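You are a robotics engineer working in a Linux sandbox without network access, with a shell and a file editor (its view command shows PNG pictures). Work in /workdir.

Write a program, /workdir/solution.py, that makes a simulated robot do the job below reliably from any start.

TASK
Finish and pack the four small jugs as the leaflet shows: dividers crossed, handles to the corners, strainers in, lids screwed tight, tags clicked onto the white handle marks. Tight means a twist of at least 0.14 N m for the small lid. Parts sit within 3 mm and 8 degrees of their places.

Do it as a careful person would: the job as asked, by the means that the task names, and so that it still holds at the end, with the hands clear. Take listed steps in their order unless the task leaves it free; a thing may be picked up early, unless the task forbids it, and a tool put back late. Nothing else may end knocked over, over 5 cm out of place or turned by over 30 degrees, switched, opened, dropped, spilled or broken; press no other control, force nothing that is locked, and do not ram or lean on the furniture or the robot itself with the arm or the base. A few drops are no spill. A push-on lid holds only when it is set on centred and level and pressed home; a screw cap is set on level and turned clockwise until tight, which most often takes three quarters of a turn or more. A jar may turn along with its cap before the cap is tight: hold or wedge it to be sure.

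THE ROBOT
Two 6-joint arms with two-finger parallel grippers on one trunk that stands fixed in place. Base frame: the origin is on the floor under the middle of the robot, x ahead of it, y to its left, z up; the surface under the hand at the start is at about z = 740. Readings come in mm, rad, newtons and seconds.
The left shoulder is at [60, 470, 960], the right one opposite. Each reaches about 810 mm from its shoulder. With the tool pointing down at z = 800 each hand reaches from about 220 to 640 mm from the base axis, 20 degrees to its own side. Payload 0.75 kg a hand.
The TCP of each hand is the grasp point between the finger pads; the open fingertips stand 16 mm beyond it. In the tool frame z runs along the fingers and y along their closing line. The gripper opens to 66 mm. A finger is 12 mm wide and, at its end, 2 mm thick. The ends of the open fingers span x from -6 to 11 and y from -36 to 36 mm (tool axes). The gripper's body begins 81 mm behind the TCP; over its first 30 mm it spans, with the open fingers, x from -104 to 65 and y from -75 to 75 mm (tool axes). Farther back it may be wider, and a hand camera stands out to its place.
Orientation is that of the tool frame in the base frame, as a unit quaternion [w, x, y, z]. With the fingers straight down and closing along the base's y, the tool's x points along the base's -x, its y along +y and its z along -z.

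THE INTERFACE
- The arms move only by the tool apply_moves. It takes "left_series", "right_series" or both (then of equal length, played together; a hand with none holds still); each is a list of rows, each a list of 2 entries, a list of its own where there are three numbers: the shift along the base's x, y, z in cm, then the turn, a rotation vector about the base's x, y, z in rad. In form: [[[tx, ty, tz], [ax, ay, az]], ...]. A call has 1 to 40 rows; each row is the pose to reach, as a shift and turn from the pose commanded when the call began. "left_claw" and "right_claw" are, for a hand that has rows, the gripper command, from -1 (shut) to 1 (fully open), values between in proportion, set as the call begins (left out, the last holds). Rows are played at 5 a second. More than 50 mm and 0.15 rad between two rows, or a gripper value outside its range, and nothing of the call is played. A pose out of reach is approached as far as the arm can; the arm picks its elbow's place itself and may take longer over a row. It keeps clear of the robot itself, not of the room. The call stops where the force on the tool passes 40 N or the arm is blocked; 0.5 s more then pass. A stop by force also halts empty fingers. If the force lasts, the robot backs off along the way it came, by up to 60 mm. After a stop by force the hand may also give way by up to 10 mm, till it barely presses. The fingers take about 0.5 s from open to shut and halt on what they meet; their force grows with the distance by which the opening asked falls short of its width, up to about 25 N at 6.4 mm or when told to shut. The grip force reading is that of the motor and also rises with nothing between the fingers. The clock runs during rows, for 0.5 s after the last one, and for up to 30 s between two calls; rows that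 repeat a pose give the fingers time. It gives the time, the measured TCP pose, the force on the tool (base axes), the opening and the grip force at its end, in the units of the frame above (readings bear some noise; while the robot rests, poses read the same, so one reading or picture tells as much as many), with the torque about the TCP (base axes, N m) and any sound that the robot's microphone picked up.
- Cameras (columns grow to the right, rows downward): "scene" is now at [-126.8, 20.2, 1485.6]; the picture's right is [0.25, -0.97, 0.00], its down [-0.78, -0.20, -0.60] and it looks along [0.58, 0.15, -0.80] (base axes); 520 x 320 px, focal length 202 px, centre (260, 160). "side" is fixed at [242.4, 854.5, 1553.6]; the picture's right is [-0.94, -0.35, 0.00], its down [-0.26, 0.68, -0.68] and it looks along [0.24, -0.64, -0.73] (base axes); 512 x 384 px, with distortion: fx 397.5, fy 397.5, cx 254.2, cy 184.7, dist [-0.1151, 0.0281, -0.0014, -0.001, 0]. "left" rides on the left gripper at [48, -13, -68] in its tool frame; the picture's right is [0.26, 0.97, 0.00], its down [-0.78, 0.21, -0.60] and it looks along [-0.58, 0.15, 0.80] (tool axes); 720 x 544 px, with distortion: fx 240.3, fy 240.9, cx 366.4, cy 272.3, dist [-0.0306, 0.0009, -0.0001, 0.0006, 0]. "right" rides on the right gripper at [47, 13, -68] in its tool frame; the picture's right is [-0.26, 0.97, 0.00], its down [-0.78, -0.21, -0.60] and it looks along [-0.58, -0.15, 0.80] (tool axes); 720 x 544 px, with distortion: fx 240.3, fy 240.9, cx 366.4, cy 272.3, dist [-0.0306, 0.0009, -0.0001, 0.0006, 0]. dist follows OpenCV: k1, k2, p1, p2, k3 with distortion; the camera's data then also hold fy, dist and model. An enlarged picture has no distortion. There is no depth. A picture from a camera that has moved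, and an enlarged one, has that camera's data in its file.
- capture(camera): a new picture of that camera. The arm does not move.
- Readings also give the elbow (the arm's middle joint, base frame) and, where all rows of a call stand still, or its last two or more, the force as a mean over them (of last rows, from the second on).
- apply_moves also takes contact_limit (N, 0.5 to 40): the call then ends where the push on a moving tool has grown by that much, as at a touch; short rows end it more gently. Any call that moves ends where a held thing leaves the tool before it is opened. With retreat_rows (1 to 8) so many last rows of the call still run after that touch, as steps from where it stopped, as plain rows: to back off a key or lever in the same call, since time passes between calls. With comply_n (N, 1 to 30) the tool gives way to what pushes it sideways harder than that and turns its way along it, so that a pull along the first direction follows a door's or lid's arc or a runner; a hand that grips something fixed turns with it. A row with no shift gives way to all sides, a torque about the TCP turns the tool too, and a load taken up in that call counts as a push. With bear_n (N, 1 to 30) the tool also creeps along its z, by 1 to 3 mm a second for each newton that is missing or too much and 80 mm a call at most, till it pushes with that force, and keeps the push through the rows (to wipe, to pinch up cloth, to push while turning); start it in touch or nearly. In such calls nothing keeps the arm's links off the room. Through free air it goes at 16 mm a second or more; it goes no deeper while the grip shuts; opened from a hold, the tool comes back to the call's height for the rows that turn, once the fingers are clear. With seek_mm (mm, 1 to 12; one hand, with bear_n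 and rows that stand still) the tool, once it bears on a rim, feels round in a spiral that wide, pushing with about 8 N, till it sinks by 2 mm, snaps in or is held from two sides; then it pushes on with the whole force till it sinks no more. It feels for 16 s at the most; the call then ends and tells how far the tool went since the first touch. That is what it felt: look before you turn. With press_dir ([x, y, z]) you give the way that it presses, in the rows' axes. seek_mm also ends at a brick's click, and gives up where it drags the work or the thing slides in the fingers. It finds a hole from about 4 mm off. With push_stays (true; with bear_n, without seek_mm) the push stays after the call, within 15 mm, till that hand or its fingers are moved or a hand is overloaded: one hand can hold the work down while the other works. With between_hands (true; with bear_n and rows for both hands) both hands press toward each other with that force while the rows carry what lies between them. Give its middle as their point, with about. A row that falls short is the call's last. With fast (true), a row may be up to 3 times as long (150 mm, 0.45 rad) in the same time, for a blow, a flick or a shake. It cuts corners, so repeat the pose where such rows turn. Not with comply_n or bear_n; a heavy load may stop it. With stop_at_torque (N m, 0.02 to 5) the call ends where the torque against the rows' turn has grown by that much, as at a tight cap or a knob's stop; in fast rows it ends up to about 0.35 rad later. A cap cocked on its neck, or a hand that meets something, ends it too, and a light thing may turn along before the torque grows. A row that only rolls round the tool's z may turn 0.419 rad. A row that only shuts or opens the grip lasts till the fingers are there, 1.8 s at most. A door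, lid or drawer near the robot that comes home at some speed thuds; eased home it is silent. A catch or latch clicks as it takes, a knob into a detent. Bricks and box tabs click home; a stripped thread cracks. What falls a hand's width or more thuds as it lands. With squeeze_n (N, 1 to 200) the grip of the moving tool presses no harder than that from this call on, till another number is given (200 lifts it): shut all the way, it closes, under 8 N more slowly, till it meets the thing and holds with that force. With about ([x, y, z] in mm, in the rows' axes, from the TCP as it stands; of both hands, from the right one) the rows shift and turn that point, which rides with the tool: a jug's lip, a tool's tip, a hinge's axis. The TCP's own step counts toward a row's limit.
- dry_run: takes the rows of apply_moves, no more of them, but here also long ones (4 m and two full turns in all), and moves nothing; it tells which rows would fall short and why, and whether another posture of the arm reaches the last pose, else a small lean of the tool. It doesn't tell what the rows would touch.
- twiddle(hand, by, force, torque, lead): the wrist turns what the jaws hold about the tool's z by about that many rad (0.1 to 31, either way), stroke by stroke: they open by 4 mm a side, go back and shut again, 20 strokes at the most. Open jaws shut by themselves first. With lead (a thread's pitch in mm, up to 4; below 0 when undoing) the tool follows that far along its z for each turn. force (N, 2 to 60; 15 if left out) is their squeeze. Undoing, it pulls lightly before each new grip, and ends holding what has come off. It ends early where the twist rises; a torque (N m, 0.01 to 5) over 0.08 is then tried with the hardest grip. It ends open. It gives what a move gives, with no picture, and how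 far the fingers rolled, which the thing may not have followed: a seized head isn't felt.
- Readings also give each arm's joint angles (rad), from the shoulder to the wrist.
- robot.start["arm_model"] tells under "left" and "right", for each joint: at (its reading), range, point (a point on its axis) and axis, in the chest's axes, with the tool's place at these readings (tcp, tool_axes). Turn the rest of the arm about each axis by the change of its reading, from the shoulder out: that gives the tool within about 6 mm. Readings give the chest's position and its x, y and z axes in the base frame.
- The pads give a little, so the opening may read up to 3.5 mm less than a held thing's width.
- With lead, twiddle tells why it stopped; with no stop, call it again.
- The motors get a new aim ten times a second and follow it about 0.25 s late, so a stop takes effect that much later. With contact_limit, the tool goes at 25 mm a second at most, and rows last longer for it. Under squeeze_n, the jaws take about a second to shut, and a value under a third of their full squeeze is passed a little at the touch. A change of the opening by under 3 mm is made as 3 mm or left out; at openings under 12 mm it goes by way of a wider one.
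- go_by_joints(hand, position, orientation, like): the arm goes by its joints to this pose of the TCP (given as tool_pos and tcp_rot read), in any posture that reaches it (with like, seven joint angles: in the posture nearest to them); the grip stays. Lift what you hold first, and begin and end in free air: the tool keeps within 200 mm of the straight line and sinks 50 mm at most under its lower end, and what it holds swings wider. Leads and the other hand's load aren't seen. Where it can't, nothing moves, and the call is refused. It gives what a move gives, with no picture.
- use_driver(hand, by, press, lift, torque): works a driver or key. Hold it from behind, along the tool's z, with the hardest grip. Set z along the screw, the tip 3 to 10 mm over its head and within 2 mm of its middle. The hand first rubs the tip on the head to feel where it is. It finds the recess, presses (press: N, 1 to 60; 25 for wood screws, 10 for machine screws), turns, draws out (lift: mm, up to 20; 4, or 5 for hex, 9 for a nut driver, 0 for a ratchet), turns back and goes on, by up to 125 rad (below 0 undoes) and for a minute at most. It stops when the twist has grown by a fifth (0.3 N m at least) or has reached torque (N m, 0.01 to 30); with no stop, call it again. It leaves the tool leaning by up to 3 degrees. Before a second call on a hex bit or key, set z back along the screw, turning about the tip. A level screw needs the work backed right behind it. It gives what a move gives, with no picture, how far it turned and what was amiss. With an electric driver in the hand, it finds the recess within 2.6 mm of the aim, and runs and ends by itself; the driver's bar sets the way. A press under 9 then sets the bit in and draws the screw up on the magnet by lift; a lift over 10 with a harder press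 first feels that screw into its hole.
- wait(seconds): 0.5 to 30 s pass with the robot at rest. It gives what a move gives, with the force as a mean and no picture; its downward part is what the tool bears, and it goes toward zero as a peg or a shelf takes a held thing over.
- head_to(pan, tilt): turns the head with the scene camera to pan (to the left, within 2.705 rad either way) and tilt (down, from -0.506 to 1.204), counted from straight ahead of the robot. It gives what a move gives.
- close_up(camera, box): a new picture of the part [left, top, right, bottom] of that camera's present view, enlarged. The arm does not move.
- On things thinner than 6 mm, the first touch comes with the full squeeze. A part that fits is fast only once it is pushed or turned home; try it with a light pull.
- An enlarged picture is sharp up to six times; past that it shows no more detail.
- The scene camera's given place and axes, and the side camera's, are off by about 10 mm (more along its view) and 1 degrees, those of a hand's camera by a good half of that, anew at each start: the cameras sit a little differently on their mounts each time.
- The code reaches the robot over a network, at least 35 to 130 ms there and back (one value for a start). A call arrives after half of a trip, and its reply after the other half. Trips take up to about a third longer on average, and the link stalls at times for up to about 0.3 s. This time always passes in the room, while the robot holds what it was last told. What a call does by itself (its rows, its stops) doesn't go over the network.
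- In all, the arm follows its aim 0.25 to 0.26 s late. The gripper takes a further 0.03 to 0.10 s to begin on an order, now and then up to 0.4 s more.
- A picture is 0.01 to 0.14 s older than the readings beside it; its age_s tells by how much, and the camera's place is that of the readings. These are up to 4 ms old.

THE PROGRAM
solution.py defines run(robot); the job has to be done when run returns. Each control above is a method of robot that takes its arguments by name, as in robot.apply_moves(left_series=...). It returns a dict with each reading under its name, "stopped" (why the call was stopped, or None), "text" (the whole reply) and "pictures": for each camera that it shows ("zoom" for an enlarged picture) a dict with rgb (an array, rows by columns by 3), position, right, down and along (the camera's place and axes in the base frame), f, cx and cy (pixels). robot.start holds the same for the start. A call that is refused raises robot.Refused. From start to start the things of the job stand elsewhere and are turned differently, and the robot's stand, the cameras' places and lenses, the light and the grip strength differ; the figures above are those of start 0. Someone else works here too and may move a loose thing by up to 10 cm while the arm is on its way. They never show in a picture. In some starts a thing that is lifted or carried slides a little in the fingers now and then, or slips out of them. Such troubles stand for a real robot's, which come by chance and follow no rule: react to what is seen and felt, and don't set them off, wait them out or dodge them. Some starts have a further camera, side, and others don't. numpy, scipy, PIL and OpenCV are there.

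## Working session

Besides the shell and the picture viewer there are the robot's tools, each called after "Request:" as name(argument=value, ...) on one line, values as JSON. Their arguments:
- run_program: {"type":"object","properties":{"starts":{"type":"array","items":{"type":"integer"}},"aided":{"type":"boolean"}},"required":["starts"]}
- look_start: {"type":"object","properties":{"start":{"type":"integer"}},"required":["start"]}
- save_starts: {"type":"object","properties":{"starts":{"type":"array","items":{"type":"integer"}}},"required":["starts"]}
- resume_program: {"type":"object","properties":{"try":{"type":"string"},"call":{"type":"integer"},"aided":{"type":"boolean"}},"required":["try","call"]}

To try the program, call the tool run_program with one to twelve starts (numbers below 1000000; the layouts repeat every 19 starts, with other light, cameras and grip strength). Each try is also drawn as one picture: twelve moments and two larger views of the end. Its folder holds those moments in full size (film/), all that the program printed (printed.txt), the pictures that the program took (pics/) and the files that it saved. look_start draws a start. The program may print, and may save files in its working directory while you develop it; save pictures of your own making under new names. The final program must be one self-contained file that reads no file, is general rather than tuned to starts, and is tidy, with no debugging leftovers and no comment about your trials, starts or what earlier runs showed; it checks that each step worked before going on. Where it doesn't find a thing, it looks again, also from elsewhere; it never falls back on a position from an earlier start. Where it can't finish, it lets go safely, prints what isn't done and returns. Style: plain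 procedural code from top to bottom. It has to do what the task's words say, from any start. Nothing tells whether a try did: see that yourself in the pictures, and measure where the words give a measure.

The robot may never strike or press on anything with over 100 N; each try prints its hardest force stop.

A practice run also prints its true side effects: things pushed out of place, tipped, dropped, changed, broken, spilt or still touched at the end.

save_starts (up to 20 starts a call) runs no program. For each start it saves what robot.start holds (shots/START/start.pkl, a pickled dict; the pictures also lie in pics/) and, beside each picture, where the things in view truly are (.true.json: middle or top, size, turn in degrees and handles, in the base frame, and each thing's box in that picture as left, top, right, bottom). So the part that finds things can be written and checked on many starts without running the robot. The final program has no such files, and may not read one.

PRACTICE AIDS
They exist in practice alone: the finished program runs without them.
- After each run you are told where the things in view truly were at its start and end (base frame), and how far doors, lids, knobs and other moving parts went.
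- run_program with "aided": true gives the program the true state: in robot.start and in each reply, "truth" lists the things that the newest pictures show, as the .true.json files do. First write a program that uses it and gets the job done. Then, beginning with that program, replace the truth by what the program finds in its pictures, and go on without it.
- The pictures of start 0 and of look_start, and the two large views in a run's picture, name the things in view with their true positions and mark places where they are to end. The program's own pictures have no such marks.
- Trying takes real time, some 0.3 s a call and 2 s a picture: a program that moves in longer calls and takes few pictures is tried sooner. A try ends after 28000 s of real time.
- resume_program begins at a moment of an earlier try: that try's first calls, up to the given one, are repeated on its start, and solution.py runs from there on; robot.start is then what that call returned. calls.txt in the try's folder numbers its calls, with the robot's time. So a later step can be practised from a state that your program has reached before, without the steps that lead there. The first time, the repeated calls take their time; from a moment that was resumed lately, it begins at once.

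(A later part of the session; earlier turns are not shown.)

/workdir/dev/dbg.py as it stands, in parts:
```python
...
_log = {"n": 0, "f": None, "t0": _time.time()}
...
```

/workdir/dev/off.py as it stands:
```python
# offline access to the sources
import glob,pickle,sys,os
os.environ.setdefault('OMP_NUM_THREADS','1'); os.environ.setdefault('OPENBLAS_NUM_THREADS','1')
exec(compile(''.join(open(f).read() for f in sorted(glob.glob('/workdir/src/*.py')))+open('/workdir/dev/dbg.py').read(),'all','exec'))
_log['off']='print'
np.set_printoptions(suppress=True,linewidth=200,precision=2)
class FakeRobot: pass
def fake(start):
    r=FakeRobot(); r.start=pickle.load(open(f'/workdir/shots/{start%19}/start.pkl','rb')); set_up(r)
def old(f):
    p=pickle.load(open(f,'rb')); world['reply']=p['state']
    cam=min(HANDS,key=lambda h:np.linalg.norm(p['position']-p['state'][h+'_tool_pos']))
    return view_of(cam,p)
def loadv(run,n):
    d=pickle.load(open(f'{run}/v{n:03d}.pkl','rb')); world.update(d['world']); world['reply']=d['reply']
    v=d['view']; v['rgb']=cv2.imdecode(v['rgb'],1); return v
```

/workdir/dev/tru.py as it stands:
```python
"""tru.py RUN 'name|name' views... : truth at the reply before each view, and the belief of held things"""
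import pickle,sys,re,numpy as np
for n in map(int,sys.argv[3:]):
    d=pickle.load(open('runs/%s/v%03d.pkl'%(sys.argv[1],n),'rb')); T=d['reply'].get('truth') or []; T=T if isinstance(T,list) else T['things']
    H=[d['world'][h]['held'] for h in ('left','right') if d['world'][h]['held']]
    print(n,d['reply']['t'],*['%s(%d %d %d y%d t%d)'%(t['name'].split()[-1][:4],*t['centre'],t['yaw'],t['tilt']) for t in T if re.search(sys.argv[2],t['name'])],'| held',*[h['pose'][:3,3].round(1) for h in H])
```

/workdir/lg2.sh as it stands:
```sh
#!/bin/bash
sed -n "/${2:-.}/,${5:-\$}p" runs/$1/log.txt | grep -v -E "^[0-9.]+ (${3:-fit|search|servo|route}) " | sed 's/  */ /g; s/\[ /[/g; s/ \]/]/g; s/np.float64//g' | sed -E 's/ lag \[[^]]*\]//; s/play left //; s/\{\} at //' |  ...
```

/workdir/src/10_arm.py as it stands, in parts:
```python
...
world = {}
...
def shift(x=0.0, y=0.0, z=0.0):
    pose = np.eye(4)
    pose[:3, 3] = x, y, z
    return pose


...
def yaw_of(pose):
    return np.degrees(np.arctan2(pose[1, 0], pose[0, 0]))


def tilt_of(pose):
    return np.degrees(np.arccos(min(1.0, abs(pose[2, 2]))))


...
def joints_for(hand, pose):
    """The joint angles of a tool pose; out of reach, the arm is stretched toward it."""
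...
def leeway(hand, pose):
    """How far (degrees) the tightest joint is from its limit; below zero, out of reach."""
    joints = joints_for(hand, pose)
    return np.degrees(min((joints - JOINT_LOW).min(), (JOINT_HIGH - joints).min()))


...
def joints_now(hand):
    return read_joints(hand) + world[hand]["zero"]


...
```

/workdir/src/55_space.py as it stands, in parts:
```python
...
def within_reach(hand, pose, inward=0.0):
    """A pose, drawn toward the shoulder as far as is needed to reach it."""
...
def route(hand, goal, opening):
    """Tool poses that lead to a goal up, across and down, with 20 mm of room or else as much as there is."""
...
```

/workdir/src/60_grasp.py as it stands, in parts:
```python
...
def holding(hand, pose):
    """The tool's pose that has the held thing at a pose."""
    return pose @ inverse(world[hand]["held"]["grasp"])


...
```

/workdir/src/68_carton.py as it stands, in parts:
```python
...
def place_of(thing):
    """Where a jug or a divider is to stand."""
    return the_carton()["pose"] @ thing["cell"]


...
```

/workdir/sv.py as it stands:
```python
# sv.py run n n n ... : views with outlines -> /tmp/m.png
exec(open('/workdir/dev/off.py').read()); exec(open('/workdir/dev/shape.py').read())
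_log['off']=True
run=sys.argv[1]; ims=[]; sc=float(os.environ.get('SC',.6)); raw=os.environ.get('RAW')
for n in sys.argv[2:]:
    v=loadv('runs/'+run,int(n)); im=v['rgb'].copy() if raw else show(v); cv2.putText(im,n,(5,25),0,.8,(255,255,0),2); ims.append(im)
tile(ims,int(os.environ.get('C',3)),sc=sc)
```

View /tmp/m.png

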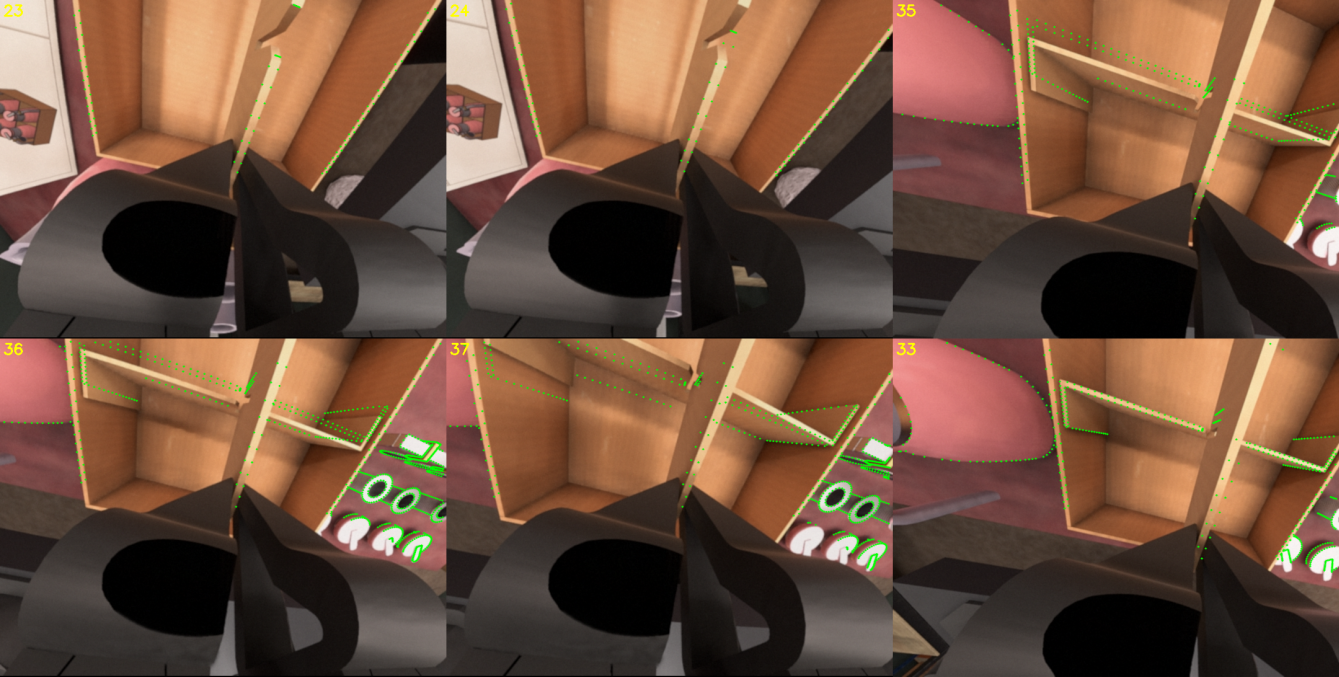

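```bash
cd /workdir && ./lg2.sh 050_start14 'STEP 3 ' 'fit|search|servo|route|play' 170 | cut -d' ' -f2- | grep -v "^match cross\|^checkpoint\|^AT" | tr '\n' '|' | sed 's/view \([0-9]*\) [a-z]*|/v\1 /g' | tr '|' '\n' | head -60
```

```text
STEP 3 cross divider real 266 cpu 44 MB 450
PICK right cross divider 5.60 [118.5 -21.39 84.9] lean 16.00 yaw 90.00
v47 v48 v49 hold cross divider pose [335.53 29.88 884.17] -89.13 tilt 0.43 found 0.88
PICK left cross divider 1.67 [-53.42 0. 86.] lean 0.00 yaw -0.00
v50 v51 v52 hold cross divider pose [472.57 226.86 878.11] -1.41 tilt 2.98 found 0.71
v53 match carton [467.61 225.33 742.5] -0.81 0.10 by [0. 0.44 0.12 -0.01 -0.1 0.05] found 1.00 1.00
v54 match carton [467.61 225.16 742.55] -0.66 0.15 by [-0.01 -0.17 0.04 -0. -0.15 0.15] found 0.97 0.97
PAST -6.19
v55 v56 hold cross divider pose [466.38 224.83 747.67] -0.87 tilt 0.05 found 0.75
LEFT 0.52 [-1.23 -0.33 1.12 -0.02 -0.05 -0.21]
v57 match carton [461.2 224.29 742.18] -0.67 0.13 by [-6.4 -0.87 -0.37 0.01 -0.13 -0.01] found 1.00 1.00
v58 OFF cross divider [-0.69 0.96 0.1] -0.17
STEP 4 carton within reach real 320 cpu 47 MB 450
STEP 5 jug 1 real 320 cpu 47 MB 450
PICK left jug 0.80 [-2.83 0. 158.74] lean 8.00 yaw -0.00
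v59 match jug [374.37 407.12 742.31] -11.50 0.16 by [0.25 0.09 0.59 -0.19 -0.13 168.14] found 0.88 0.88
PICK left jug 1.55 [3.81 -1.02 157.78] lean 8.00 yaw 165.00
v60 match jug [374.09 406.59 742.19] -11.09 0.04 by [-0.28 -0.53 -0.12 -0.02 -0.03 0.41] found 0.87 0.87
v61 match jug [374.19 406.74 742.21] -11.02 0.04 by [0.1 0.15 0.02 -0. -0.04 0.07] found 0.88 0.88
v62 hold jug pose [374.01 408.14 769.82] -10.87 tilt 0.29 found 0.89
v63 hold jug pose [514.49 177.38 858.68] 134.54 tilt 2.30 found 0.88
v64 match carton [461.33 224.07 742.38] -0.57 0.02 by [0.12 -0.22 0.21 0.02 -0. 0.09] found 0.99 0.99
v65 hold jug pose [512.11 173.2 765.21] 134.63 tilt 0.24 found 0.91
v66 match carton [461.22 224.29 742.06] -0.60 0.14 by [-0.11 0.22 -0.32 0.04 -0.13 -0.02] found 1.00 1.00
LEFT [0.53 -0.05 3.92 -0.1 -0.02 -0.06]
v67 match carton [461.14 224.27 742.21] -0.57 0.12 by [-0.07 -0.02 0.15 0.02 -0.12 0.02] found 1.00 1.00
v68 match jug [514.15 170.85 746.51] 134.66 0.11 by [-0.78 0.96 0.3 -0.03 -0.1 0.29] found 0.83 0.84
OFF jug [0.83 -0.46 0.3] 0.23
STEP 6 jug 2 real 354 cpu 49 MB 450
PICK left jug 0.00 [3.42 0. 158.3] lean 0.00 yaw 180.00
v69 match jug [561.18 409.14 742.89] 8.95 0.09 by [-0.25 -0.42 -0.08 0.05 -0.07 -0.49] found 0.79 0.79
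v70 match jug [561.12 409.26 742.97] 8.91 0.11 by [-0.07 0.12 0.08 0.06 -0.1 -0.04] found 0.79 0.79
v71 hold jug pose [561.55 411.28 771.04] 9.24 tilt 0.17 found 0.87
v72 hold jug pose [359.7 390.93 1060.37] -65.84 tilt 1.45 found 0.81
v73 match carton [461.14 224.27 742.21] -0.57 0.00 by [0. 0. 0. 0. 0. 0.] found 0.00 0.00
v74 found carton (397 306 0: 0.05) (333 330 -1: 0.05) (395 248 -1: 0.05) (399 348 0: 0.05) (331 214 0: 0.04)
v75 found carton (312 323 0: 0.06) (310 231 0: 0.06) (396 305 0: 0.05) (396 357 0: 0.05) (312 279 0: 0.05)
v76 found carton (313 322 -1: 0.06) (311 234 0: 0.05) (311 278 0: 0.05) (397 392 0: 0.05) (395 304 0: 0.05)
v77 found carton (312 335 0: 0.06) (310 233 -1: 0.05) (396 391 0: 0.05) (312 291 0: 0.05) (396 313 0: 0.05)
v78 found carton (313 336 -1: 0.06) (395 306 -1: 0.05) (311 236 0: 0.05) (397 392 0: 0.05) (311 278 0: 0.05)
v79 found carton (312 335 0: 0.06) (396 391 0: 0.05) (310 233 -1: 0.05) (394 305 -1: 0.05) (310 277 -1: 0.05)
TROUBLE a carton is not to be found
v80 hold jug pose [350.54 389.33 1069.12] -66.15 tilt 1.95 found 0.80
v81 match carton [461.14 224.27 742.21] -0.57 0.00 by [0. 0. 0. 0. 0. 0.] found 0.00 0.00
v82 found carton (395 332 0: 0.05) (393 282 0: 0.05) (331 326 -1: 0.05) (393 240 -1: 0.04) (331 270 0: 0.04)
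v83 found carton (312 317 -1: 0.06) (310 233 -1: 0.06) (396 361 0: 0.05) (394 285 0: 0.05) (310 185 0: 0.05)
v84 found carton (313 322 0: 0.06) (309 230 -1: 0.05) (395 312 0: 0.05) (395 354 0: 0.05) (313 364 -1: 0.05)
v85 found carton (312 315 -1: 0.06) (310 233 0: 0.05) (396 363 0: 0.05) (394 299 -1: 0.05) (310 187 0: 0.05)
v86 found carton (627 254 3: 0.06) (675 392 -3: 0.05) (679 446 -1: 0.05) (689 238 -7: 0.05) (625 304 1: 0.05)
v87 found carton (698 235 4: 0.06) (702 477 -10: 0.05) (608 219 3: 0.05) (646 233 -7: 0.04) (690 313 4: 0.04)
TROUBLE a carton is not to be found
v88 hold jug pose [743.85 472.94 1032.97] -38.62 tilt 40.79 found 0.85
v89 match carton [461.14 224.27 742.21] -0.57 0.00 by [0. 0. 0. 0. 0. 0.] found 0.00 0.00
v90 found carton (551 278 3: 0.06) (555 222 3: 0.06) (547 334 3: 0.05) (559 172 3: 0.04) (587 248 -11: 0.04)
v91 found carton (552 263 3: 0.06) (548 317 3: 0.06) (556 207 3: 0.05) (614 231 3: 0.05) (546 375 3: 0.04)
v92 found carton (561 260 3: 0.06) (565 206 3: 0.05) (557 316 3: 0.05) (619 240 -12: 0.05) (601 286 -32: 0.04)
v93 found carton
v94 found carton (569 218 5: 0.12) (427 452 5: 0.09) (449 206 5: 0.09) (561 296 3: 0.09) (515 214 3: 0.08)
v95 found carton (472 455 4: 0.13) (568 217 4: 0.12) (530 461 4: 0.11) (430 451 5: 0.10) (486 209 4: 0.10)
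TROUBLE a carton is not to be found
```

```bash
cd /workdir && ./lg2.sh 050_start14 'STEP 6 ' 'fit|search|servo' 250 | awk '/hold jug/{c++} c>=1' | head -12; python dev/tru.py 050_start14 'display carton' 68 71 72 73 76; RAW=1 SC=0.62 python sv.py 050_start14 71 72 73 76 80 94
```

```text
398.0 hold jug pose [561.55 411.28 771.04] 9.24 tilt 0.17 found 0.87
398.0 route left 73 20.67 [18.50261637321961, 26.875633872861773]
406.4 40 [384.02 433.77 1216.89] F [0.3, -0.7, -7.7] M [0.02, -0.23, 0.02] gap 59.80 32.90 
409.4 34 [363.46 391.24 1218.21] F [7.1, -0.9, 3.7] M [0.02, -0.11, 0.07] gap 59.80 33.20 
409.4 view 72 left
409.4 hold jug pose [359.7 390.93 1060.37] -65.84 tilt 1.45 found 0.81
409.4 view 73 left
409.4 match carton [461.14 224.27 742.21] -0.57 0.00 by [0. 0. 0. 0. 0. 0.] found 0.00 0.00
409.4 view 74 left
409.4 found carton (397 306 0: 0.05) (333 330 -1: 0.05) (395 248 -1: 0.05) (399 348 0: 0.05) (331 214 0: 0.04)
409.4 route left 10 21.00 [30.0, 30.0]
411.0 11 [358.75 392.04 1220.96] F [7.4, -2.7, 3.9] M [0.01, -0.18, 0.06] gap 59.80 32.40 
68 380.2 cart(449 231 790 y-89 t0) | held
71 398.0 cart(449 231 790 y-89 t0) | held [560.7 411.1 770.9]
72 409.4 cart(449 231 790 y-89 t0) | held [ 360.2  391.7 1060.5]
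73 409.4 cart(449 231 790 y-89 t0) | held [ 359.7  390.9 1060.4]
76 412.1 cart(449 231 790 y-89 t0) | held [ 354.4  393.7 1066.5]
```

View /tmp/m.png

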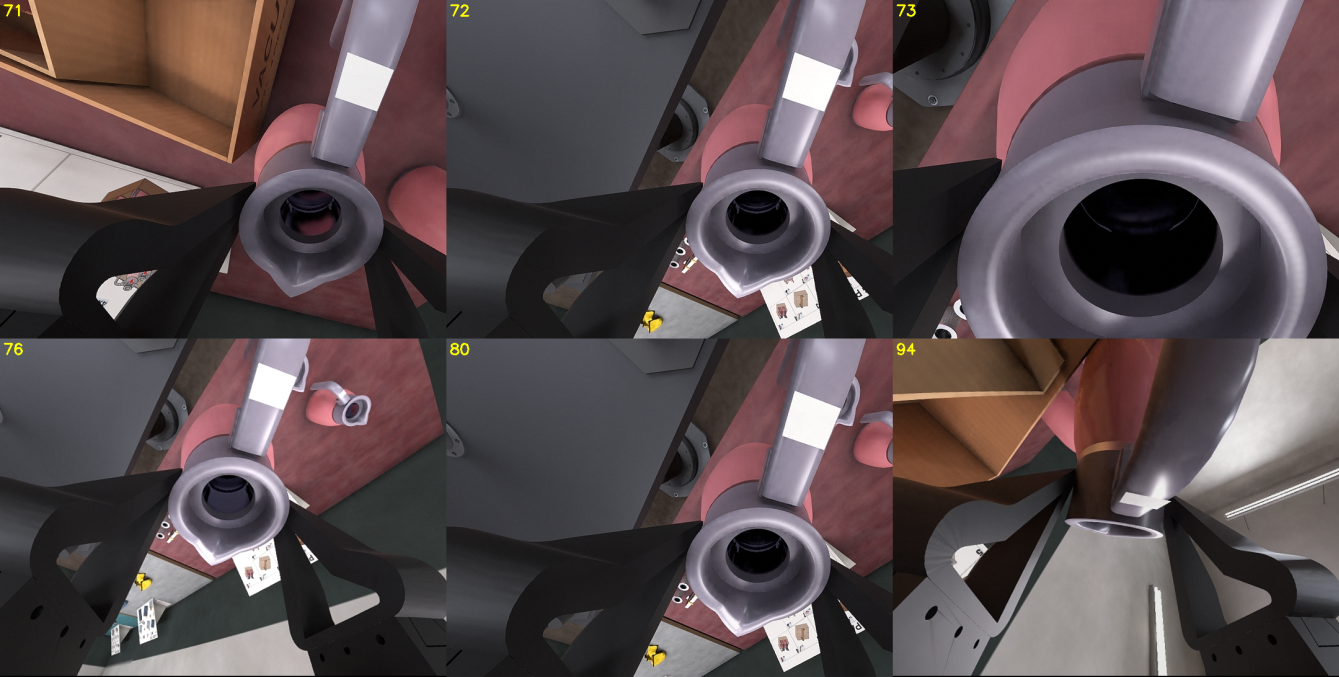

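```bash
cd /workdir && grep -A4 "route left 73" runs/050_start14/log.txt | cut -c1-330; cat > /tmp/a.py <<'E'
exec(open('dev/off.py').read())
v=loadv('runs/050_start14',71); _log['off']=True
jug=world['left']['held']; check_pose=None
jug['grasp']=jug['grasp']; 
goal=within_reach('left',holding('left',place_of(jug)@shift(3.5,0,96+22)))
print(np.degrees(joints_now('left')),np.degrees(joints_for('left',goal)),goal[:3,3],tilt_of(goal))
P=route('left',goal,59)
for p in P[::3]: print(p[:3,3],round(yaw_of(p)),np.degrees(joints_for('left',p)).round(),round(leeway('left',p)))
E
python /tmp/a.py
```

```text
398.0 route left 73 20.67 [18.50261637321961, 26.875633872861773]
406.4 play left 40 {} at [ 384.02  433.77 1216.89] lag [ 23.58  12.99 -14.39   1.15   0.4   27.77] F [0.3, -0.7, -7.7] M [0.02, -0.23, 0.02] gap 59.80 32.90 
409.4 play left 34 {} at [ 363.46  391.24 1218.21] lag [-151.55  112.92  194.97    3.36    1.46   69.15] F [7.1, -0.9, 3.7] M [0.02, -0.11, 0.07] gap 59.80 33.20 
409.4 view 72 left
409.4 fit jug [72] [-0.05 -0.3   0.03 -0.13  0.04 -0.13] sd [0.39 0.55 0.14 0.2  0.14 0.14] found 142/177
[ -6.62  32.97  66.88   0.03  80.46 -15.87] [-23.7   27.71  57.83   0.13  94.32 111.85] [ 510.54  272.72 1021.52] 0.18760820239204415
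[558.96 412.22 936.58] -171 [ -7.  31.  68.   0.  81. -16.] 36
[542.73 414.1  961.58] -171 [ -7.  27.  70.   0.  83. -16.] 39
[526.51 415.99 986.58] -171 [ -7.  23.  72.   0.  85. -16.] 37
[ 510.28  417.87 1011.58] -171 [ -7.  19.  73.   0.  88. -16.] 34
[ 494.06  419.75 1036.58] -171 [ -7.  16.  74.   0.  91. -16.] 31
[ 477.83  421.63 1061.58] -171 [ -7.  12.  74.   0.  94. -16.] 28
[ 461.61  423.51 1086.58] -171 [ -7.   9.  73.   0.  98. -16.] 24
[ 445.39  425.4  1111.58] -171 [ -7.   7.  71.   0. 102. -16.] 20
[ 429.16  427.28 1136.58] -171 [ -7.   5.  69.   0. 106. -16.] 16
[ 412.94  429.16 1161.58] -171 [ -7.   3.  67.   0. 111. -16.] 11
[ 396.71  431.04 1186.58] -171 [ -7.   2.  63.   0. 116. -16.] 6
[ 380.49  432.92 1211.58] -171 [ -7.   1.  58.   0. 121. -16.] 1
[ 367.81  430.36 1228.24] -178 [ -7.   1.  55.   0. 125. -10.] -3
[ 362.29  418.86 1228.24] 162 [-10.  -0.  56.   0. 124.   9.] -2
[ 356.85  407.23 1228.24] 141 [-12.  -1.  57.   0. 124.  27.] -2
[ 351.44  395.47 1228.24] 120 [-15.  -2.  58.   0. 124.  45.] -2
[ 345.99  383.58 1228.24] 100 [-17.  -2.  58.   0. 124.  64.] -2
[ 340.48  371.59 1228.24] 79 [-19.  -2.  59.   0. 123.  82.] -1
[ 334.87  359.54 1228.24] 58 [-22.  -3.  59.   0. 123. 100.] -1
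[ 331.07  351.5  1228.24] 44 [-24.  -3.  59.   0. 123. 112.] -1
[ 366.96  335.74 1186.9 ] 44 [-24.   1.  64.   0. 115. 112.] 7
[ 402.85  319.98 1145.55] 44 [-24.   6.  67.   0. 108. 112.] 14
[ 438.75  304.23 1104.21] 44 [-24.  12.  66.   0. 102. 112.] 20
[ 474.64  288.47 1062.87] 44 [-24.  19.  63.   0.  97. 112.] 25
[ 510.54  272.72 1021.52] 44 [-24.  28.  58.   0.  94. 112.] 28
```

```bash
cd /workdir && for s in 2 4 15 16; do echo == $s; grep -B7 "TROUBLE the left hand finds no free\|TROUBLE the left arm was" runs/050_start$s/log.txt | grep -v "fit \|search\|servo" | sed 's/  */ /g' | cut -c1-190 | head -12; done
```

```text
== 2
1424.1 play left 3 {} at [453.95 -3.95 822.42] lag [ 0.43 5.24 0.03 -0.13 1.02 -0.12] F [-2.9, 2.8, 3.6] M [0.13, 0.07, -0.03] gap 34.30 0.10 
1425.1 play left 2 {} at [453.77 -3.89 813.45] lag [ 0.19 6.1 -1.29 0.09 1.31 -0.21] F [-4.7, 5.5, 2.0] M [0.19, 0.09, -0.06] gap 34.30 0.00 
1425.1 AT tag [-0.39 0.94 -1.4 0.13 0.23 -0.03]
1427.3 play left 4 {'squeeze_n': 14.0, 'left_claw': np.float64(-1.0)} at [454.12 -4.04 812.88] lag [ 0.49 6. -1.79 0.02 1.24 -0.11] F [-4.7, 5.6, 2.9] M [0.04, 0.0, 0.0] gap 20.90 12.30 
1428.8 play left 5 {} at [453.79 -7.93 851.97] lag [ -4.14 5.85 -24.16 1.67 2.65 -0.35] F [0.9, -2.0, -5.0] M [-0.17, -0.08, 0.06] gap 20.90 12.40 
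1428.8 TROUBLE the left hand finds no free way
== 4
1550.2 play left 3 {} at [464.66 -3.77 826.34] lag [ 0.4 2.28 0.68 -0.14 1.32 -0.03] F [1.8, -0.4, 3.5] M [0.13, 0.16, -0.01] gap 33.90 0.10 
1551.4 play left 3 {} at [463.48 -2.1 815.92] lag [ 0.27 3.56 -0.71 0.02 1.29 -0.02] F [2.1, -1.9, 2.8] M [0.17, 0.15, -0.03] gap 33.90 0.10 
1551.4 AT tag [-0.25 1.37 -1.39 0.08 -0.01 -0.03]
1553.5 play left 4 {'squeeze_n': 14.0, 'left_claw': np.float64(-1.0)} at [462.96 -2.34 813.13] lag [-0.33 3.16 -3.61 0.19 1.3 0.05] F [-1.5, 1.7, 2.9] M [0.09, -0.07, -0.01] gap 20.60 12.60 
1555.1 play left 5 {} at [464.07 -3.86 850.68] lag [ -2.73 6.06 -25.15 1.98 2.7 -0.33] F [1.8, -1.8, -3.9] M [-0.2, -0.13, 0.01] gap 20.60 12.70 
1555.1 TROUBLE the left hand finds no free way
--
1671.8 play left 2 {} at [465.16 -2.04 819.65] lag [ 0.55 3.77 -0.12 0.27 1.29 -0.15] F [0.6, 0.3, 2.7] M [0.14, 0.15, -0.09] gap 34.20 0.00 
1672.7 play left 2 {} at [463.52 -0.7 816.04] lag [ 0.95 3.67 -1.14 0.24 0.97 -0.26] F [2.5, -1.2, 1.6] M [0.04, 0.07, -0.04] gap 34.20 0.10 
1672.7 AT tag [-0.1 0.13 -1.17 -0.05 -0.21 -0.15]
1674.7 play left 4 {'squeeze_n': 14.0, 'left_claw': np.float64(-1.0)} at [462.42 0.08 814.77] lag [-0.25 4.47 -2.44 0.31 1.24 -0.16] F [1.3, -0.1, 2.1] M [0.15, 0.09, -0.07] gap 20.80 12.60 
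1676.3 play left 5 {} at [462.28 -0.07 850.73] lag [ -3.7 7.29 -26.24 1.63 2.73 -0.02] F [1.9, -1.0, -6.1] M [-0.18, -0.1, 0.08] gap 20.30 11.90 
== 15
1687.4 play left 3 {} at [458.64 0.35 822.73] lag [-2.18 2.62 -0.22 0.29 1.34 -0.13] F [0.3, 0.1, 2.8] M [0.16, 0.05, -0.06] gap 34.40 0.00 
1688.4 play left 2 {} at [459.28 -0.79 815.79] lag [-1.85 2.29 -0.49 0.12 1.35 -0.02] F [0.2, -0.1, 2.4] M [0.15, 0.1, -0.08] gap 34.40 0.00 
1688.4 AT tag [ 0.22 -0.21 -0.3 -0.27 -0.06 0.07]
1690.4 play left 4 {'squeeze_n': 14.0, 'left_claw': np.float64(-1.0)} at [458.82 -0.32 814.05] lag [-2.25 2.79 -2.19 0.2 1.43 -0.03] F [-3.2, 2.2, 2.6] M [0.1, 0.04, -0.05] gap 20.80 13.80 
1692.0 play left 5 {} at [459.16 -1.62 853.57] lag [ -5.76 4.7 -22.65 1.55 3.04 -0.51] F [0.9, -0.6, -4.8] M [-0.19, -0.09, 0.08] gap 20.80 13.20 
1692.0 TROUBLE the left hand finds no free way
== 16
1604.3 play left 40 {} at [ 118.04 286. 1251.66] lag [-170.22 17.8 -119.01 114.04 -6.87 101.97] F [0.0, -1.0, -2.2] M [0.16, 0.01, 0.14] gap 20.20 12.80 
1605.7 play left 29 {} at [ 115.19 298.35 1276.16] lag [-131.68 -87.41 -282.88 104.98 -59.01 56.18] F [-0.5, -0.3, -2.6] M [0.12, 0.01, 0.02] gap 20.20 13.10 
1606.7 play left 2 {} at [ 114.75 298.38 1276.13] lag [-132.08 -87.31 -279.78 104.84 -58.93 56.48] F [2.5, -1.5, 0.9] M [-0.01, 0.03, 0.04] gap 20.20 13.00 
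1607.7 play left 2 {} at [ 114.64 298.44 1274.4 ] lag [-131.98 -87.21 -278.68 104.61 -58.89 56.87] F [1.8, -1.5, 1.7] M [-0.08, 0.07, 0.18] gap 20.20 12.50 
1612.8 play left 40 {} at [ -19.37 242.5 1151.3 ] lag [ -45.39 -19.89 -184.03 89.85 56.11 66.14] F [11.8, 1.5, 5.2] M [-0.23, -1.99, -0.53] gap 20.20 12.70 
1614.0 play left 38 {} at [ -34.01 247.17 1147.22] lag [123.95 107.75 6.66 50.53 107.76 23.78] F [4.8, -3.2, -0.4] M [-0.38, -1.04, -0.37] gap 20.20 12.60 ['stopped in row 2 (left hand): the
1614.0 TROUBLE the left arm was stopped: stopped in row 2 (left hand): the arm was blocked; the commanded pose is now the measured one
1617.0 play left 22 {} at [ -17.81 291.15 1136.92] lag [ -33.86 -138.97 -7.1 2.36 3.19 -4.16] F [0.4, -1.1, 3.3] M [0.07, 0.09, 0.0] gap 20.20 12.40 
1619.1 play right 2 {} at [ 253.38 -437.97 1029.92] lag [-1.57 1.84 1.51 0.76 0.51 -0. ] F [1.8, 0.2, -2.4] M [0.0, -0.11, -0.02] gap 66.00 0.10 
1619.1 TROUBLE the left hand finds no free way
1622.3 play left 38 {} at [ -38.22 68.41 1109.91] lag [-143.13 -147.42 292.03 34.78 -156.99 -74.26] F [2.0, 3.4, 0.3] M [0.12, -0.28, -0.16] gap 20.20 13.00 
1623.1 play left 17 {} at [ -37.15 67.44 1110.64] lag [-122.65 -216.08 391.62 -110.71 97.7 56.8 ] F [0.8, 3.6, -0.3] M [0.02, 0.01, 0.0] gap 20.20 12.80 
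```

```bash
cd /workdir && grep -B3 "route left 6[0-9]\|route left [7-9][0-9]" runs/050_start16/log.txt | grep -v "fit \|search\|servo" | tail -5 | cut -c1-200; cat runs/050_start*/log.txt | grep " route " | awk '{n=$4; b=int(n/10)*10; c[b]++} END{for(k in c) print k,c[k]}' | sort -n | tr '\n' ';'; echo; cat runs/050_start*/log.txt | grep " route " | awk '$4>50' | cut -c1-90 | head -20; for s in 2 4 15; do grep -B40 -m1 "TROUBLE the left hand finds no free" runs/050_start$s/log.txt | grep " view " | tail -1;  grep -A40 -m1 "TROUBLE the left hand finds no free" runs/050_start$s/log.txt | grep " view \|route" | head -2; done
```

```text
597.9 AT strainer [-1.49 -0.24 -0.53 -0.29 -0.12 -0.29]
599.6 play left 4 {'squeeze_n': 200, 'left_claw': np.float64(-1.0)} at [401.83 -40.5  802.29] lag [-2.58  2.46  3.1   1.79  0.78  0.07] F [-5.5, 7.9, 2.9] M [-0.09, -0.21, -0.06] gap 39.80 23.40 
601.2 play left 5 {} at [404.68 -44.28 840.87] lag [ -3.23   4.36 -18.99   3.31   1.9    0.08] F [1.1, -2.3, -3.8] M [-0.1, -0.12, 0.0] gap 39.80 23.30 
601.2 route left 63 21.00 [27.370958120580394, 18.96727511830254]
0 59;10 177;20 127;30 95;40 33;50 12;60 3;70 2;
279.6 route left 51 21.00 [30.0, 30.0]
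307.2 route left 52 21.00 [29.344944806285298, 28.851464479085248]
513.7 route left 63 21.00 [30.0, 18.967275118302556]
290.5 route left 51 21.00 [30.0, 26.928373753707984]
398.0 route left 73 20.67 [18.50261637321961, 26.875633872861773]
892.1 route left 55 21.00 [26.19047530261085, 18.224844017658786]
579.9 route left 52 20.35 [30.0, 30.0]
601.2 route left 63 21.00 [27.370958120580394, 18.96727511830254]
1300.2 route left 70 15.42 [3.2202228234401624, 13.57501551316568]
1376.0 route right 54 21.00 [2.257597802949431, 19.87961439217111]
1318.4 route left 62 21.00 [3.9154514613509646, 14.67817887970631]
289.0 route left 54 21.00 [30.0, 30.0]
313.6 route left 55 21.00 [30.0, 29.12971002880501]
1421.6 view 218 left
1434.0 route left 37 21.00 [20.6420332071924, 13.851594469502224]
1442.2 view 219 left
1546.9 view 229 left
1560.5 route left 39 21.00 [30.0, 14.17675842503049]
1569.2 view 230 left
1683.6 view 249 left
1697.3 route left 25 21.00 [20.475668007292775, 13.970456930143706]
1703.2 view 250 left
```

```bash
cd /workdir && ./lg2.sh 050_start16 'STEP 17 ' 'fit|search|servo' 200 | head -34 | cut -c1-170
```

```text
1541.3 STEP 17 tag 1 real 1111 cpu 119 MB 451
1541.3 PLAN tag [468.14 -22.59 808.03] 6.87
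1541.3 PICK left tag 6.87 [-1.75 0. 7.36] lean 24.00 yaw 180.00
1541.3 route left 19 21.00 [30.0, 30.0]
1547.5 20 {'left_claw': 0.030303030303030276} at [464.83 -22.62 872.22] F [1.0, -0.6, 2.0] M [0.14, 0.03, -0.08] gap 34.00 0.00 
1547.5 view 242 left
1547.5 match tag [467.91 -23.86 808.95] -91.26 0.02 by [-0.23 -1.27 0.92 0. 0.02 1.53] found 0.80 0.80
1549.0 3 [466.21 -21.56 848.63] F [13.6, -11.6, -2.0] M [0.07, 0.14, -0.07] gap 34.00 0.00 
1549.0 view 243 left
1549.0 match tag [467.43 -23.17 808.37] -91.27 0.02 by [-0.48 0.69 -0.57 0. 0.02 -0.01] found 0.86 0.87
1550.8 5 [465.76 -21.56 833.78] F [-8.9, 8.3, 0.8] M [0.18, 0.02, -0.07] gap 34.00 0.00 
1551.8 2 [466.14 -21.77 832.58] F [-10.5, 8.2, 0.4] M [0.11, 0.0, -0.06] gap 34.00 0.10 
1552.8 2 [467.35 -21.88 831.12] F [1.5, -0.2, 0.7] M [0.0, 0.1, -0.03] gap 34.00 0.10 
1554.4 5 [464.34 -18.22 807.43] F [-7.7, 6.0, 1.1] M [-0.05, -0.14, 0.06] gap 34.00 0.10 
1554.4 AT tag [-3.13 3.19 -8.3 0.94 0.96 -0.07]
1556.5 7 [471.03 -24.37 856.37] F [2.8, -3.5, -3.2] M [-0.08, 0.01, 0.03] gap 34.00 0.10 
1558.1 5 [466.67 -19. 835.88] F [9.4, -9.0, -2.8] M [0.11, 0.04, -0.08] gap 34.00 0.00 
1559.5 4 [467.8 -20.97 833.3] F [-10.0, 9.3, -0.2] M [-0.09, -0.08, 0.0] gap 34.00 0.10 
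1560.7 3 [468.43 -21.19 823.05] F [-9.0, 9.0, 1.4] M [0.16, 0.1, -0.08] gap 34.00 0.10 
1561.9 3 [467.54 -21.62 816.72] F [1.0, -1.2, 2.3] M [0.15, 0.05, -0.11] gap 34.00 0.00 
1561.9 AT tag [0.08 -0.2 0.99 -0.16 0.05 0.26]
1563.9 4 {'squeeze_n': 14.0, 'left_claw': (-1.0)} at [467.18 -21.25 814.43] F [1.8, -1.0, 2.5] M [0.18, 0.03, -0.09] gap 20.70 14.00 
1565.5 5 [468.76 -22.4 851.01] F [1.9, -2.2, -3.6] M [-0.18, -0.1, 0.05] gap 20.20 13.00 
1565.5 route left 34 21.00 [2.3784197191953385, 13.829173981506015]
1573.2 35 [368.08 319.86 989.9] F [-0.2, -0.4, 3.8] M [0.1, 0.14, -0.1] gap 20.20 13.30 
1573.2 view 244 left
1573.2 hold tag pose [371.87 317.32 984.45] -42.89 tilt 25.57 found 0.68
1573.2 view 245 left
1573.2 match jug [421.74 280.26 744.83] -43.28 0.07 by [-0.42 0.36 0.25 0.07 0.02 -0.06] found 0.69 0.69
1577.2 9 [366.6 320.15 968.39] F [5.2, -0.8, -0.2] M [0.01, 0.06, -0.14] gap 20.20 12.40 
1578.7 4 [370.43 321.43 950.05] F [0.5, 0.7, 2.4] M [-0.03, 0.05, -0.12] gap 20.20 12.70 
1578.7 view 246 left
1578.7 hold tag pose [376.28 316.28 946.26] -44.24 tilt 8.81 found 0.53
1578.7 view 247 left
```

```bash
cd /workdir && ./lg2.sh 050_start16 'STEP 17 ' 'fit|search|servo' 200 | sed -n '35,52p' | cut -c1-170;  grep "servo" runs/050_start16/log.txt | grep "^155[2-4]" | sed 's/  */ /g'| cut -c1-220; SC=0.62 python sv.py 050_start16 243 244 245 246 247 248
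```

```text
1578.7 match jug [422.03 278.53 745.14] 86.43 0.05 by [0.28 -1.73 0.31 -0.05 0.04 129.71] found 0.76 0.76
1582.5 34 [373.01 299.86 956.53] F [-5.5, 2.2, -1.7] M [0.03, 0.1, -0.02] gap 20.20 12.20 
1590.9 40 [113.4 138.37 947.6] F [3.8, 6.2, 12.2] M [0.91, -1.09, -0.15] gap 20.20 12.60 
1590.9 view 248 left
1591.9 34 [112.44 138.25 947.55] F [1.2, 6.2, 11.4] M [0.57, -0.56, 0.04] gap 20.20 12.70 
1591.9 PUSH [1.2 6.2 11.4] [-113.36 305.7 33.75] False
1593.1 34 [112.27 132.88 945.88] F [13.2, -0.9, 19.8] M [0.67, -1.74, -0.63] gap 20.20 12.60 
1593.1 view 249 left
1594.0 40 [112.28 132.84 945.88] F [12.4, -0.8, 20.0] M [0.69, -1.78, -0.61] gap 20.20 12.80 
1595.7 5 [153.36 125.53 970.65] F [-0.5, -0.9, -4.1] M [0.09, -0.06, 0.21] gap 20.20 12.60 
1604.3 40 [118.04 286. 1251.66] F [0.0, -1.0, -2.2] M [0.16, 0.01, 0.14] gap 20.20 12.80 
1605.7 29 [115.19 298.35 1276.16] F [-0.5, -0.3, -2.6] M [0.12, 0.01, 0.02] gap 20.20 13.10 
1606.7 2 [114.75 298.38 1276.13] F [2.5, -1.5, 0.9] M [-0.01, 0.03, 0.04] gap 20.20 13.00 
1607.7 2 [114.64 298.44 1274.4] F [1.8, -1.5, 1.7] M [-0.08, 0.07, 0.18] gap 20.20 12.50 
1612.8 40 [-19.37 242.5 1151.3] F [11.8, 1.5, 5.2] M [-0.23, -1.99, -0.53] gap 20.20 12.70 
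1614.0 38 [-34.01 247.17 1147.22] F [4.8, -3.2, -0.4] M [-0.38, -1.04, -0.37] gap 20.20 12.60 ['stopped in row 2 (left hand): the arm was blocked; the commanded pose is n
1614.0 TROUBLE the left arm was stopped: stopped in row 2 (left hand): the arm was blocked; the commanded pose is now the measured one
1617.0 22 [-17.81 291.15 1136.92] F [0.4, -1.1, 3.3] M [0.07, 0.09, 0.0] gap 20.20 12.40 
1552.8 servo miss [-0.28 0.36 0.62 0.15 0.32 -0.1 ] asked [ 0.05 0.08 0. 0.06 -0.19 0.11] got [-0. -0.12 0.57 0.11 -0.92 0.18] way [ 1. -1. 1. 0.11 -1. 1. ]
1554.4 servo miss [ 3.13 -3.19 13.69 -0.94 -0.96 0.07] asked [ 0.08 0.93 0.08 -0.27 -0.64 0.48] got [ 0.09 1.86 0.68 -0.34 -0.79 0.64] way [ 0.81 1. 1. -1. -1. 1. ]
```

View /tmp/m.png

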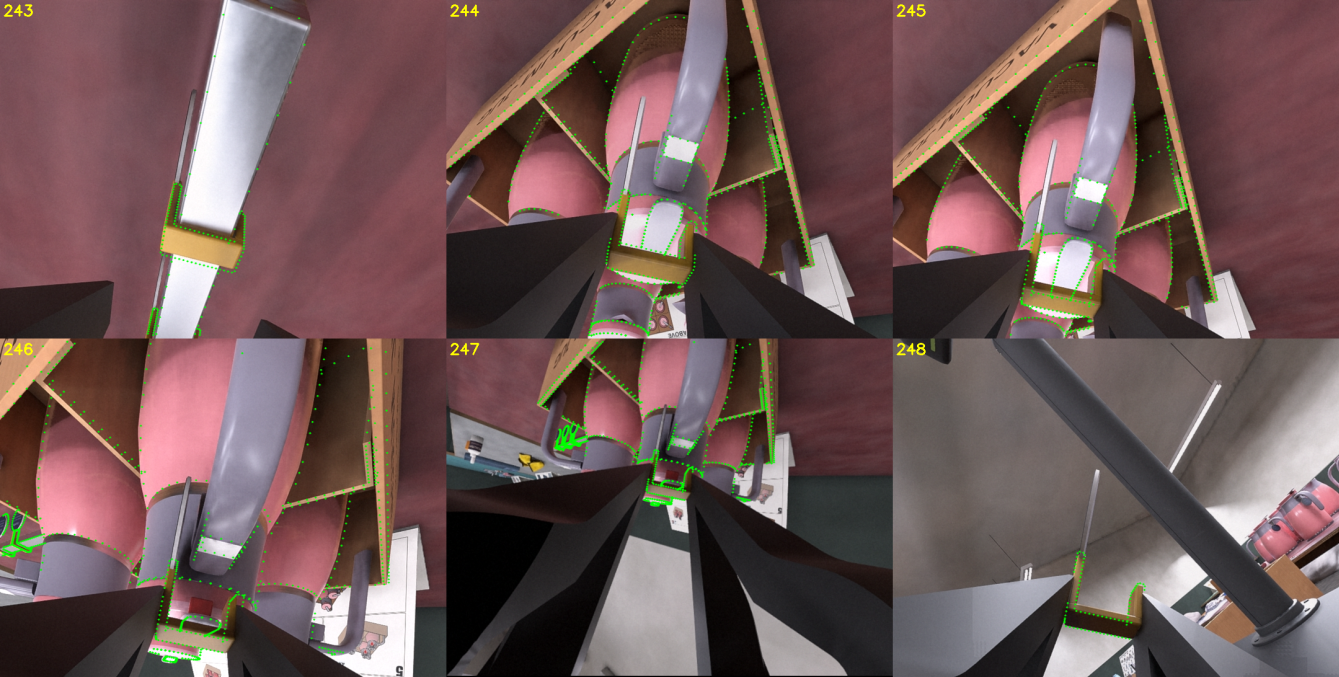

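```bash
cd /workdir && grep -h -o -i ".\{60\}short.\{120\}" runs/0[0-4]*/log.txt runs/0[0-4]*/printed.txt | head -4; grep -n -i "short" dev/e*.py dev/t*.py | head -5; echo; ./lg2.sh 050_start9 'STEP 13 ' 'fit|search|servo|route|play' 170 | cut -d' ' -f2- | grep -v "^checkpoint\|^AT\|^TURN" | tr '\n' '|' | sed 's/view \([0-9]*\) [a-z]*|/v\1 /g' | tr '|' '\n' | head -30 | tail -22
```

```text
PICK left lid 0.00 [-0. 0. 33.4] lean 0.00 yaw 155.00
v121 match lid [500.46 149.46 910.76] 132.35 0.02 by [-0.84 -2.23 0.98 0.02 -0.01 0.] found 0.79 0.79
v122 match lid [499.75 148.93 911.08] 132.69 0.02 by [-0.71 -0.53 0.31 0.02 -0. 0.35] found 0.84 0.83
PICK left lid 0.00 [0. -0. 33.4] lean 0.00 yaw -25.00
v123 match lid [506.95 152.25 909.29] -44.34 0.01 by [5.65 0.56 1. 0.01 -0. 0.79] found 0.85 0.85
v124 match lid [506.13 152.12 909.7] -44.78 0.02 by [-0.82 -0.13 0.41 0.02 0. -0.44] found 0.88 0.87
v125 match lid [504.58 152.02 906.99] 125.47 0.01 by [3.28 0.33 0.21 0.01 -0.01 0.23] found 0.75 0.74
v126 match jug [506.07 152.59 747.64] 166.67 0.14 by [4.78 0.91 0.86 0.06 -0.13 34.46] found 0.72 0.72
RESULT [-1.49 -0.58 159.35 0. -0. -41.2] jug [3.82 2.02 -0.14 -0. 0. 33.27]
v127 match carton [451.56 205.1 742.77] -1.98 0.05 by [1.59 -0.75 -1.02 0.01 -0.05 -0.37] found 0.96 0.96
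v128 match jug [506. 152.54 747.68] 166.42 0.43 by [-1.31 1.07 1.05 0.14 -0.41 0.13] found 0.72 0.72
OFF jug [0.52 -3.94 0.91] 33.40
PICK left jug 1.54 [-3.42 0. 158.3] lean 0.00 yaw -0.00
v129 match jug [506. 152.54 747.68] 166.42 0.00 by [0. 0. 0. 0. 0. 0.] found 0.00 0.38
v130 match carton [451.33 205.23 743.09] -2.02 0.05 by [-0.24 0.13 0.32 0.01 -0.05 -0.04] found 0.91 0.92
v131 match jug [505.73 152.63 748.01] 166.38 0.00 by [0. 0. 0. 0. 0. 0.] found 0.00 0.35
TROUBLE a jug is not where it was put
v132 match carton [451.54 205.08 743.19] -2.00 0.05 by [0.21 -0.15 0.1 -0. -0.05 0.01] found 0.93 0.93
v133 match jug [504.99 151.94 747.7] 167.35 0.14 by [-0.97 -0.56 -0.41 -0.02 -0.13 0.96] found 0.46 0.44
OFF jug [0.77 -2.85 0.51] 34.36
PICK left jug 1.21 [-3.42 0. 158.3] lean 0.00 yaw -0.00
v134 match jug [504.99 151.94 747.7] 167.35 0.00 by [0. 0. 0. 0. 0. 0.] found 0.00 0.33
```

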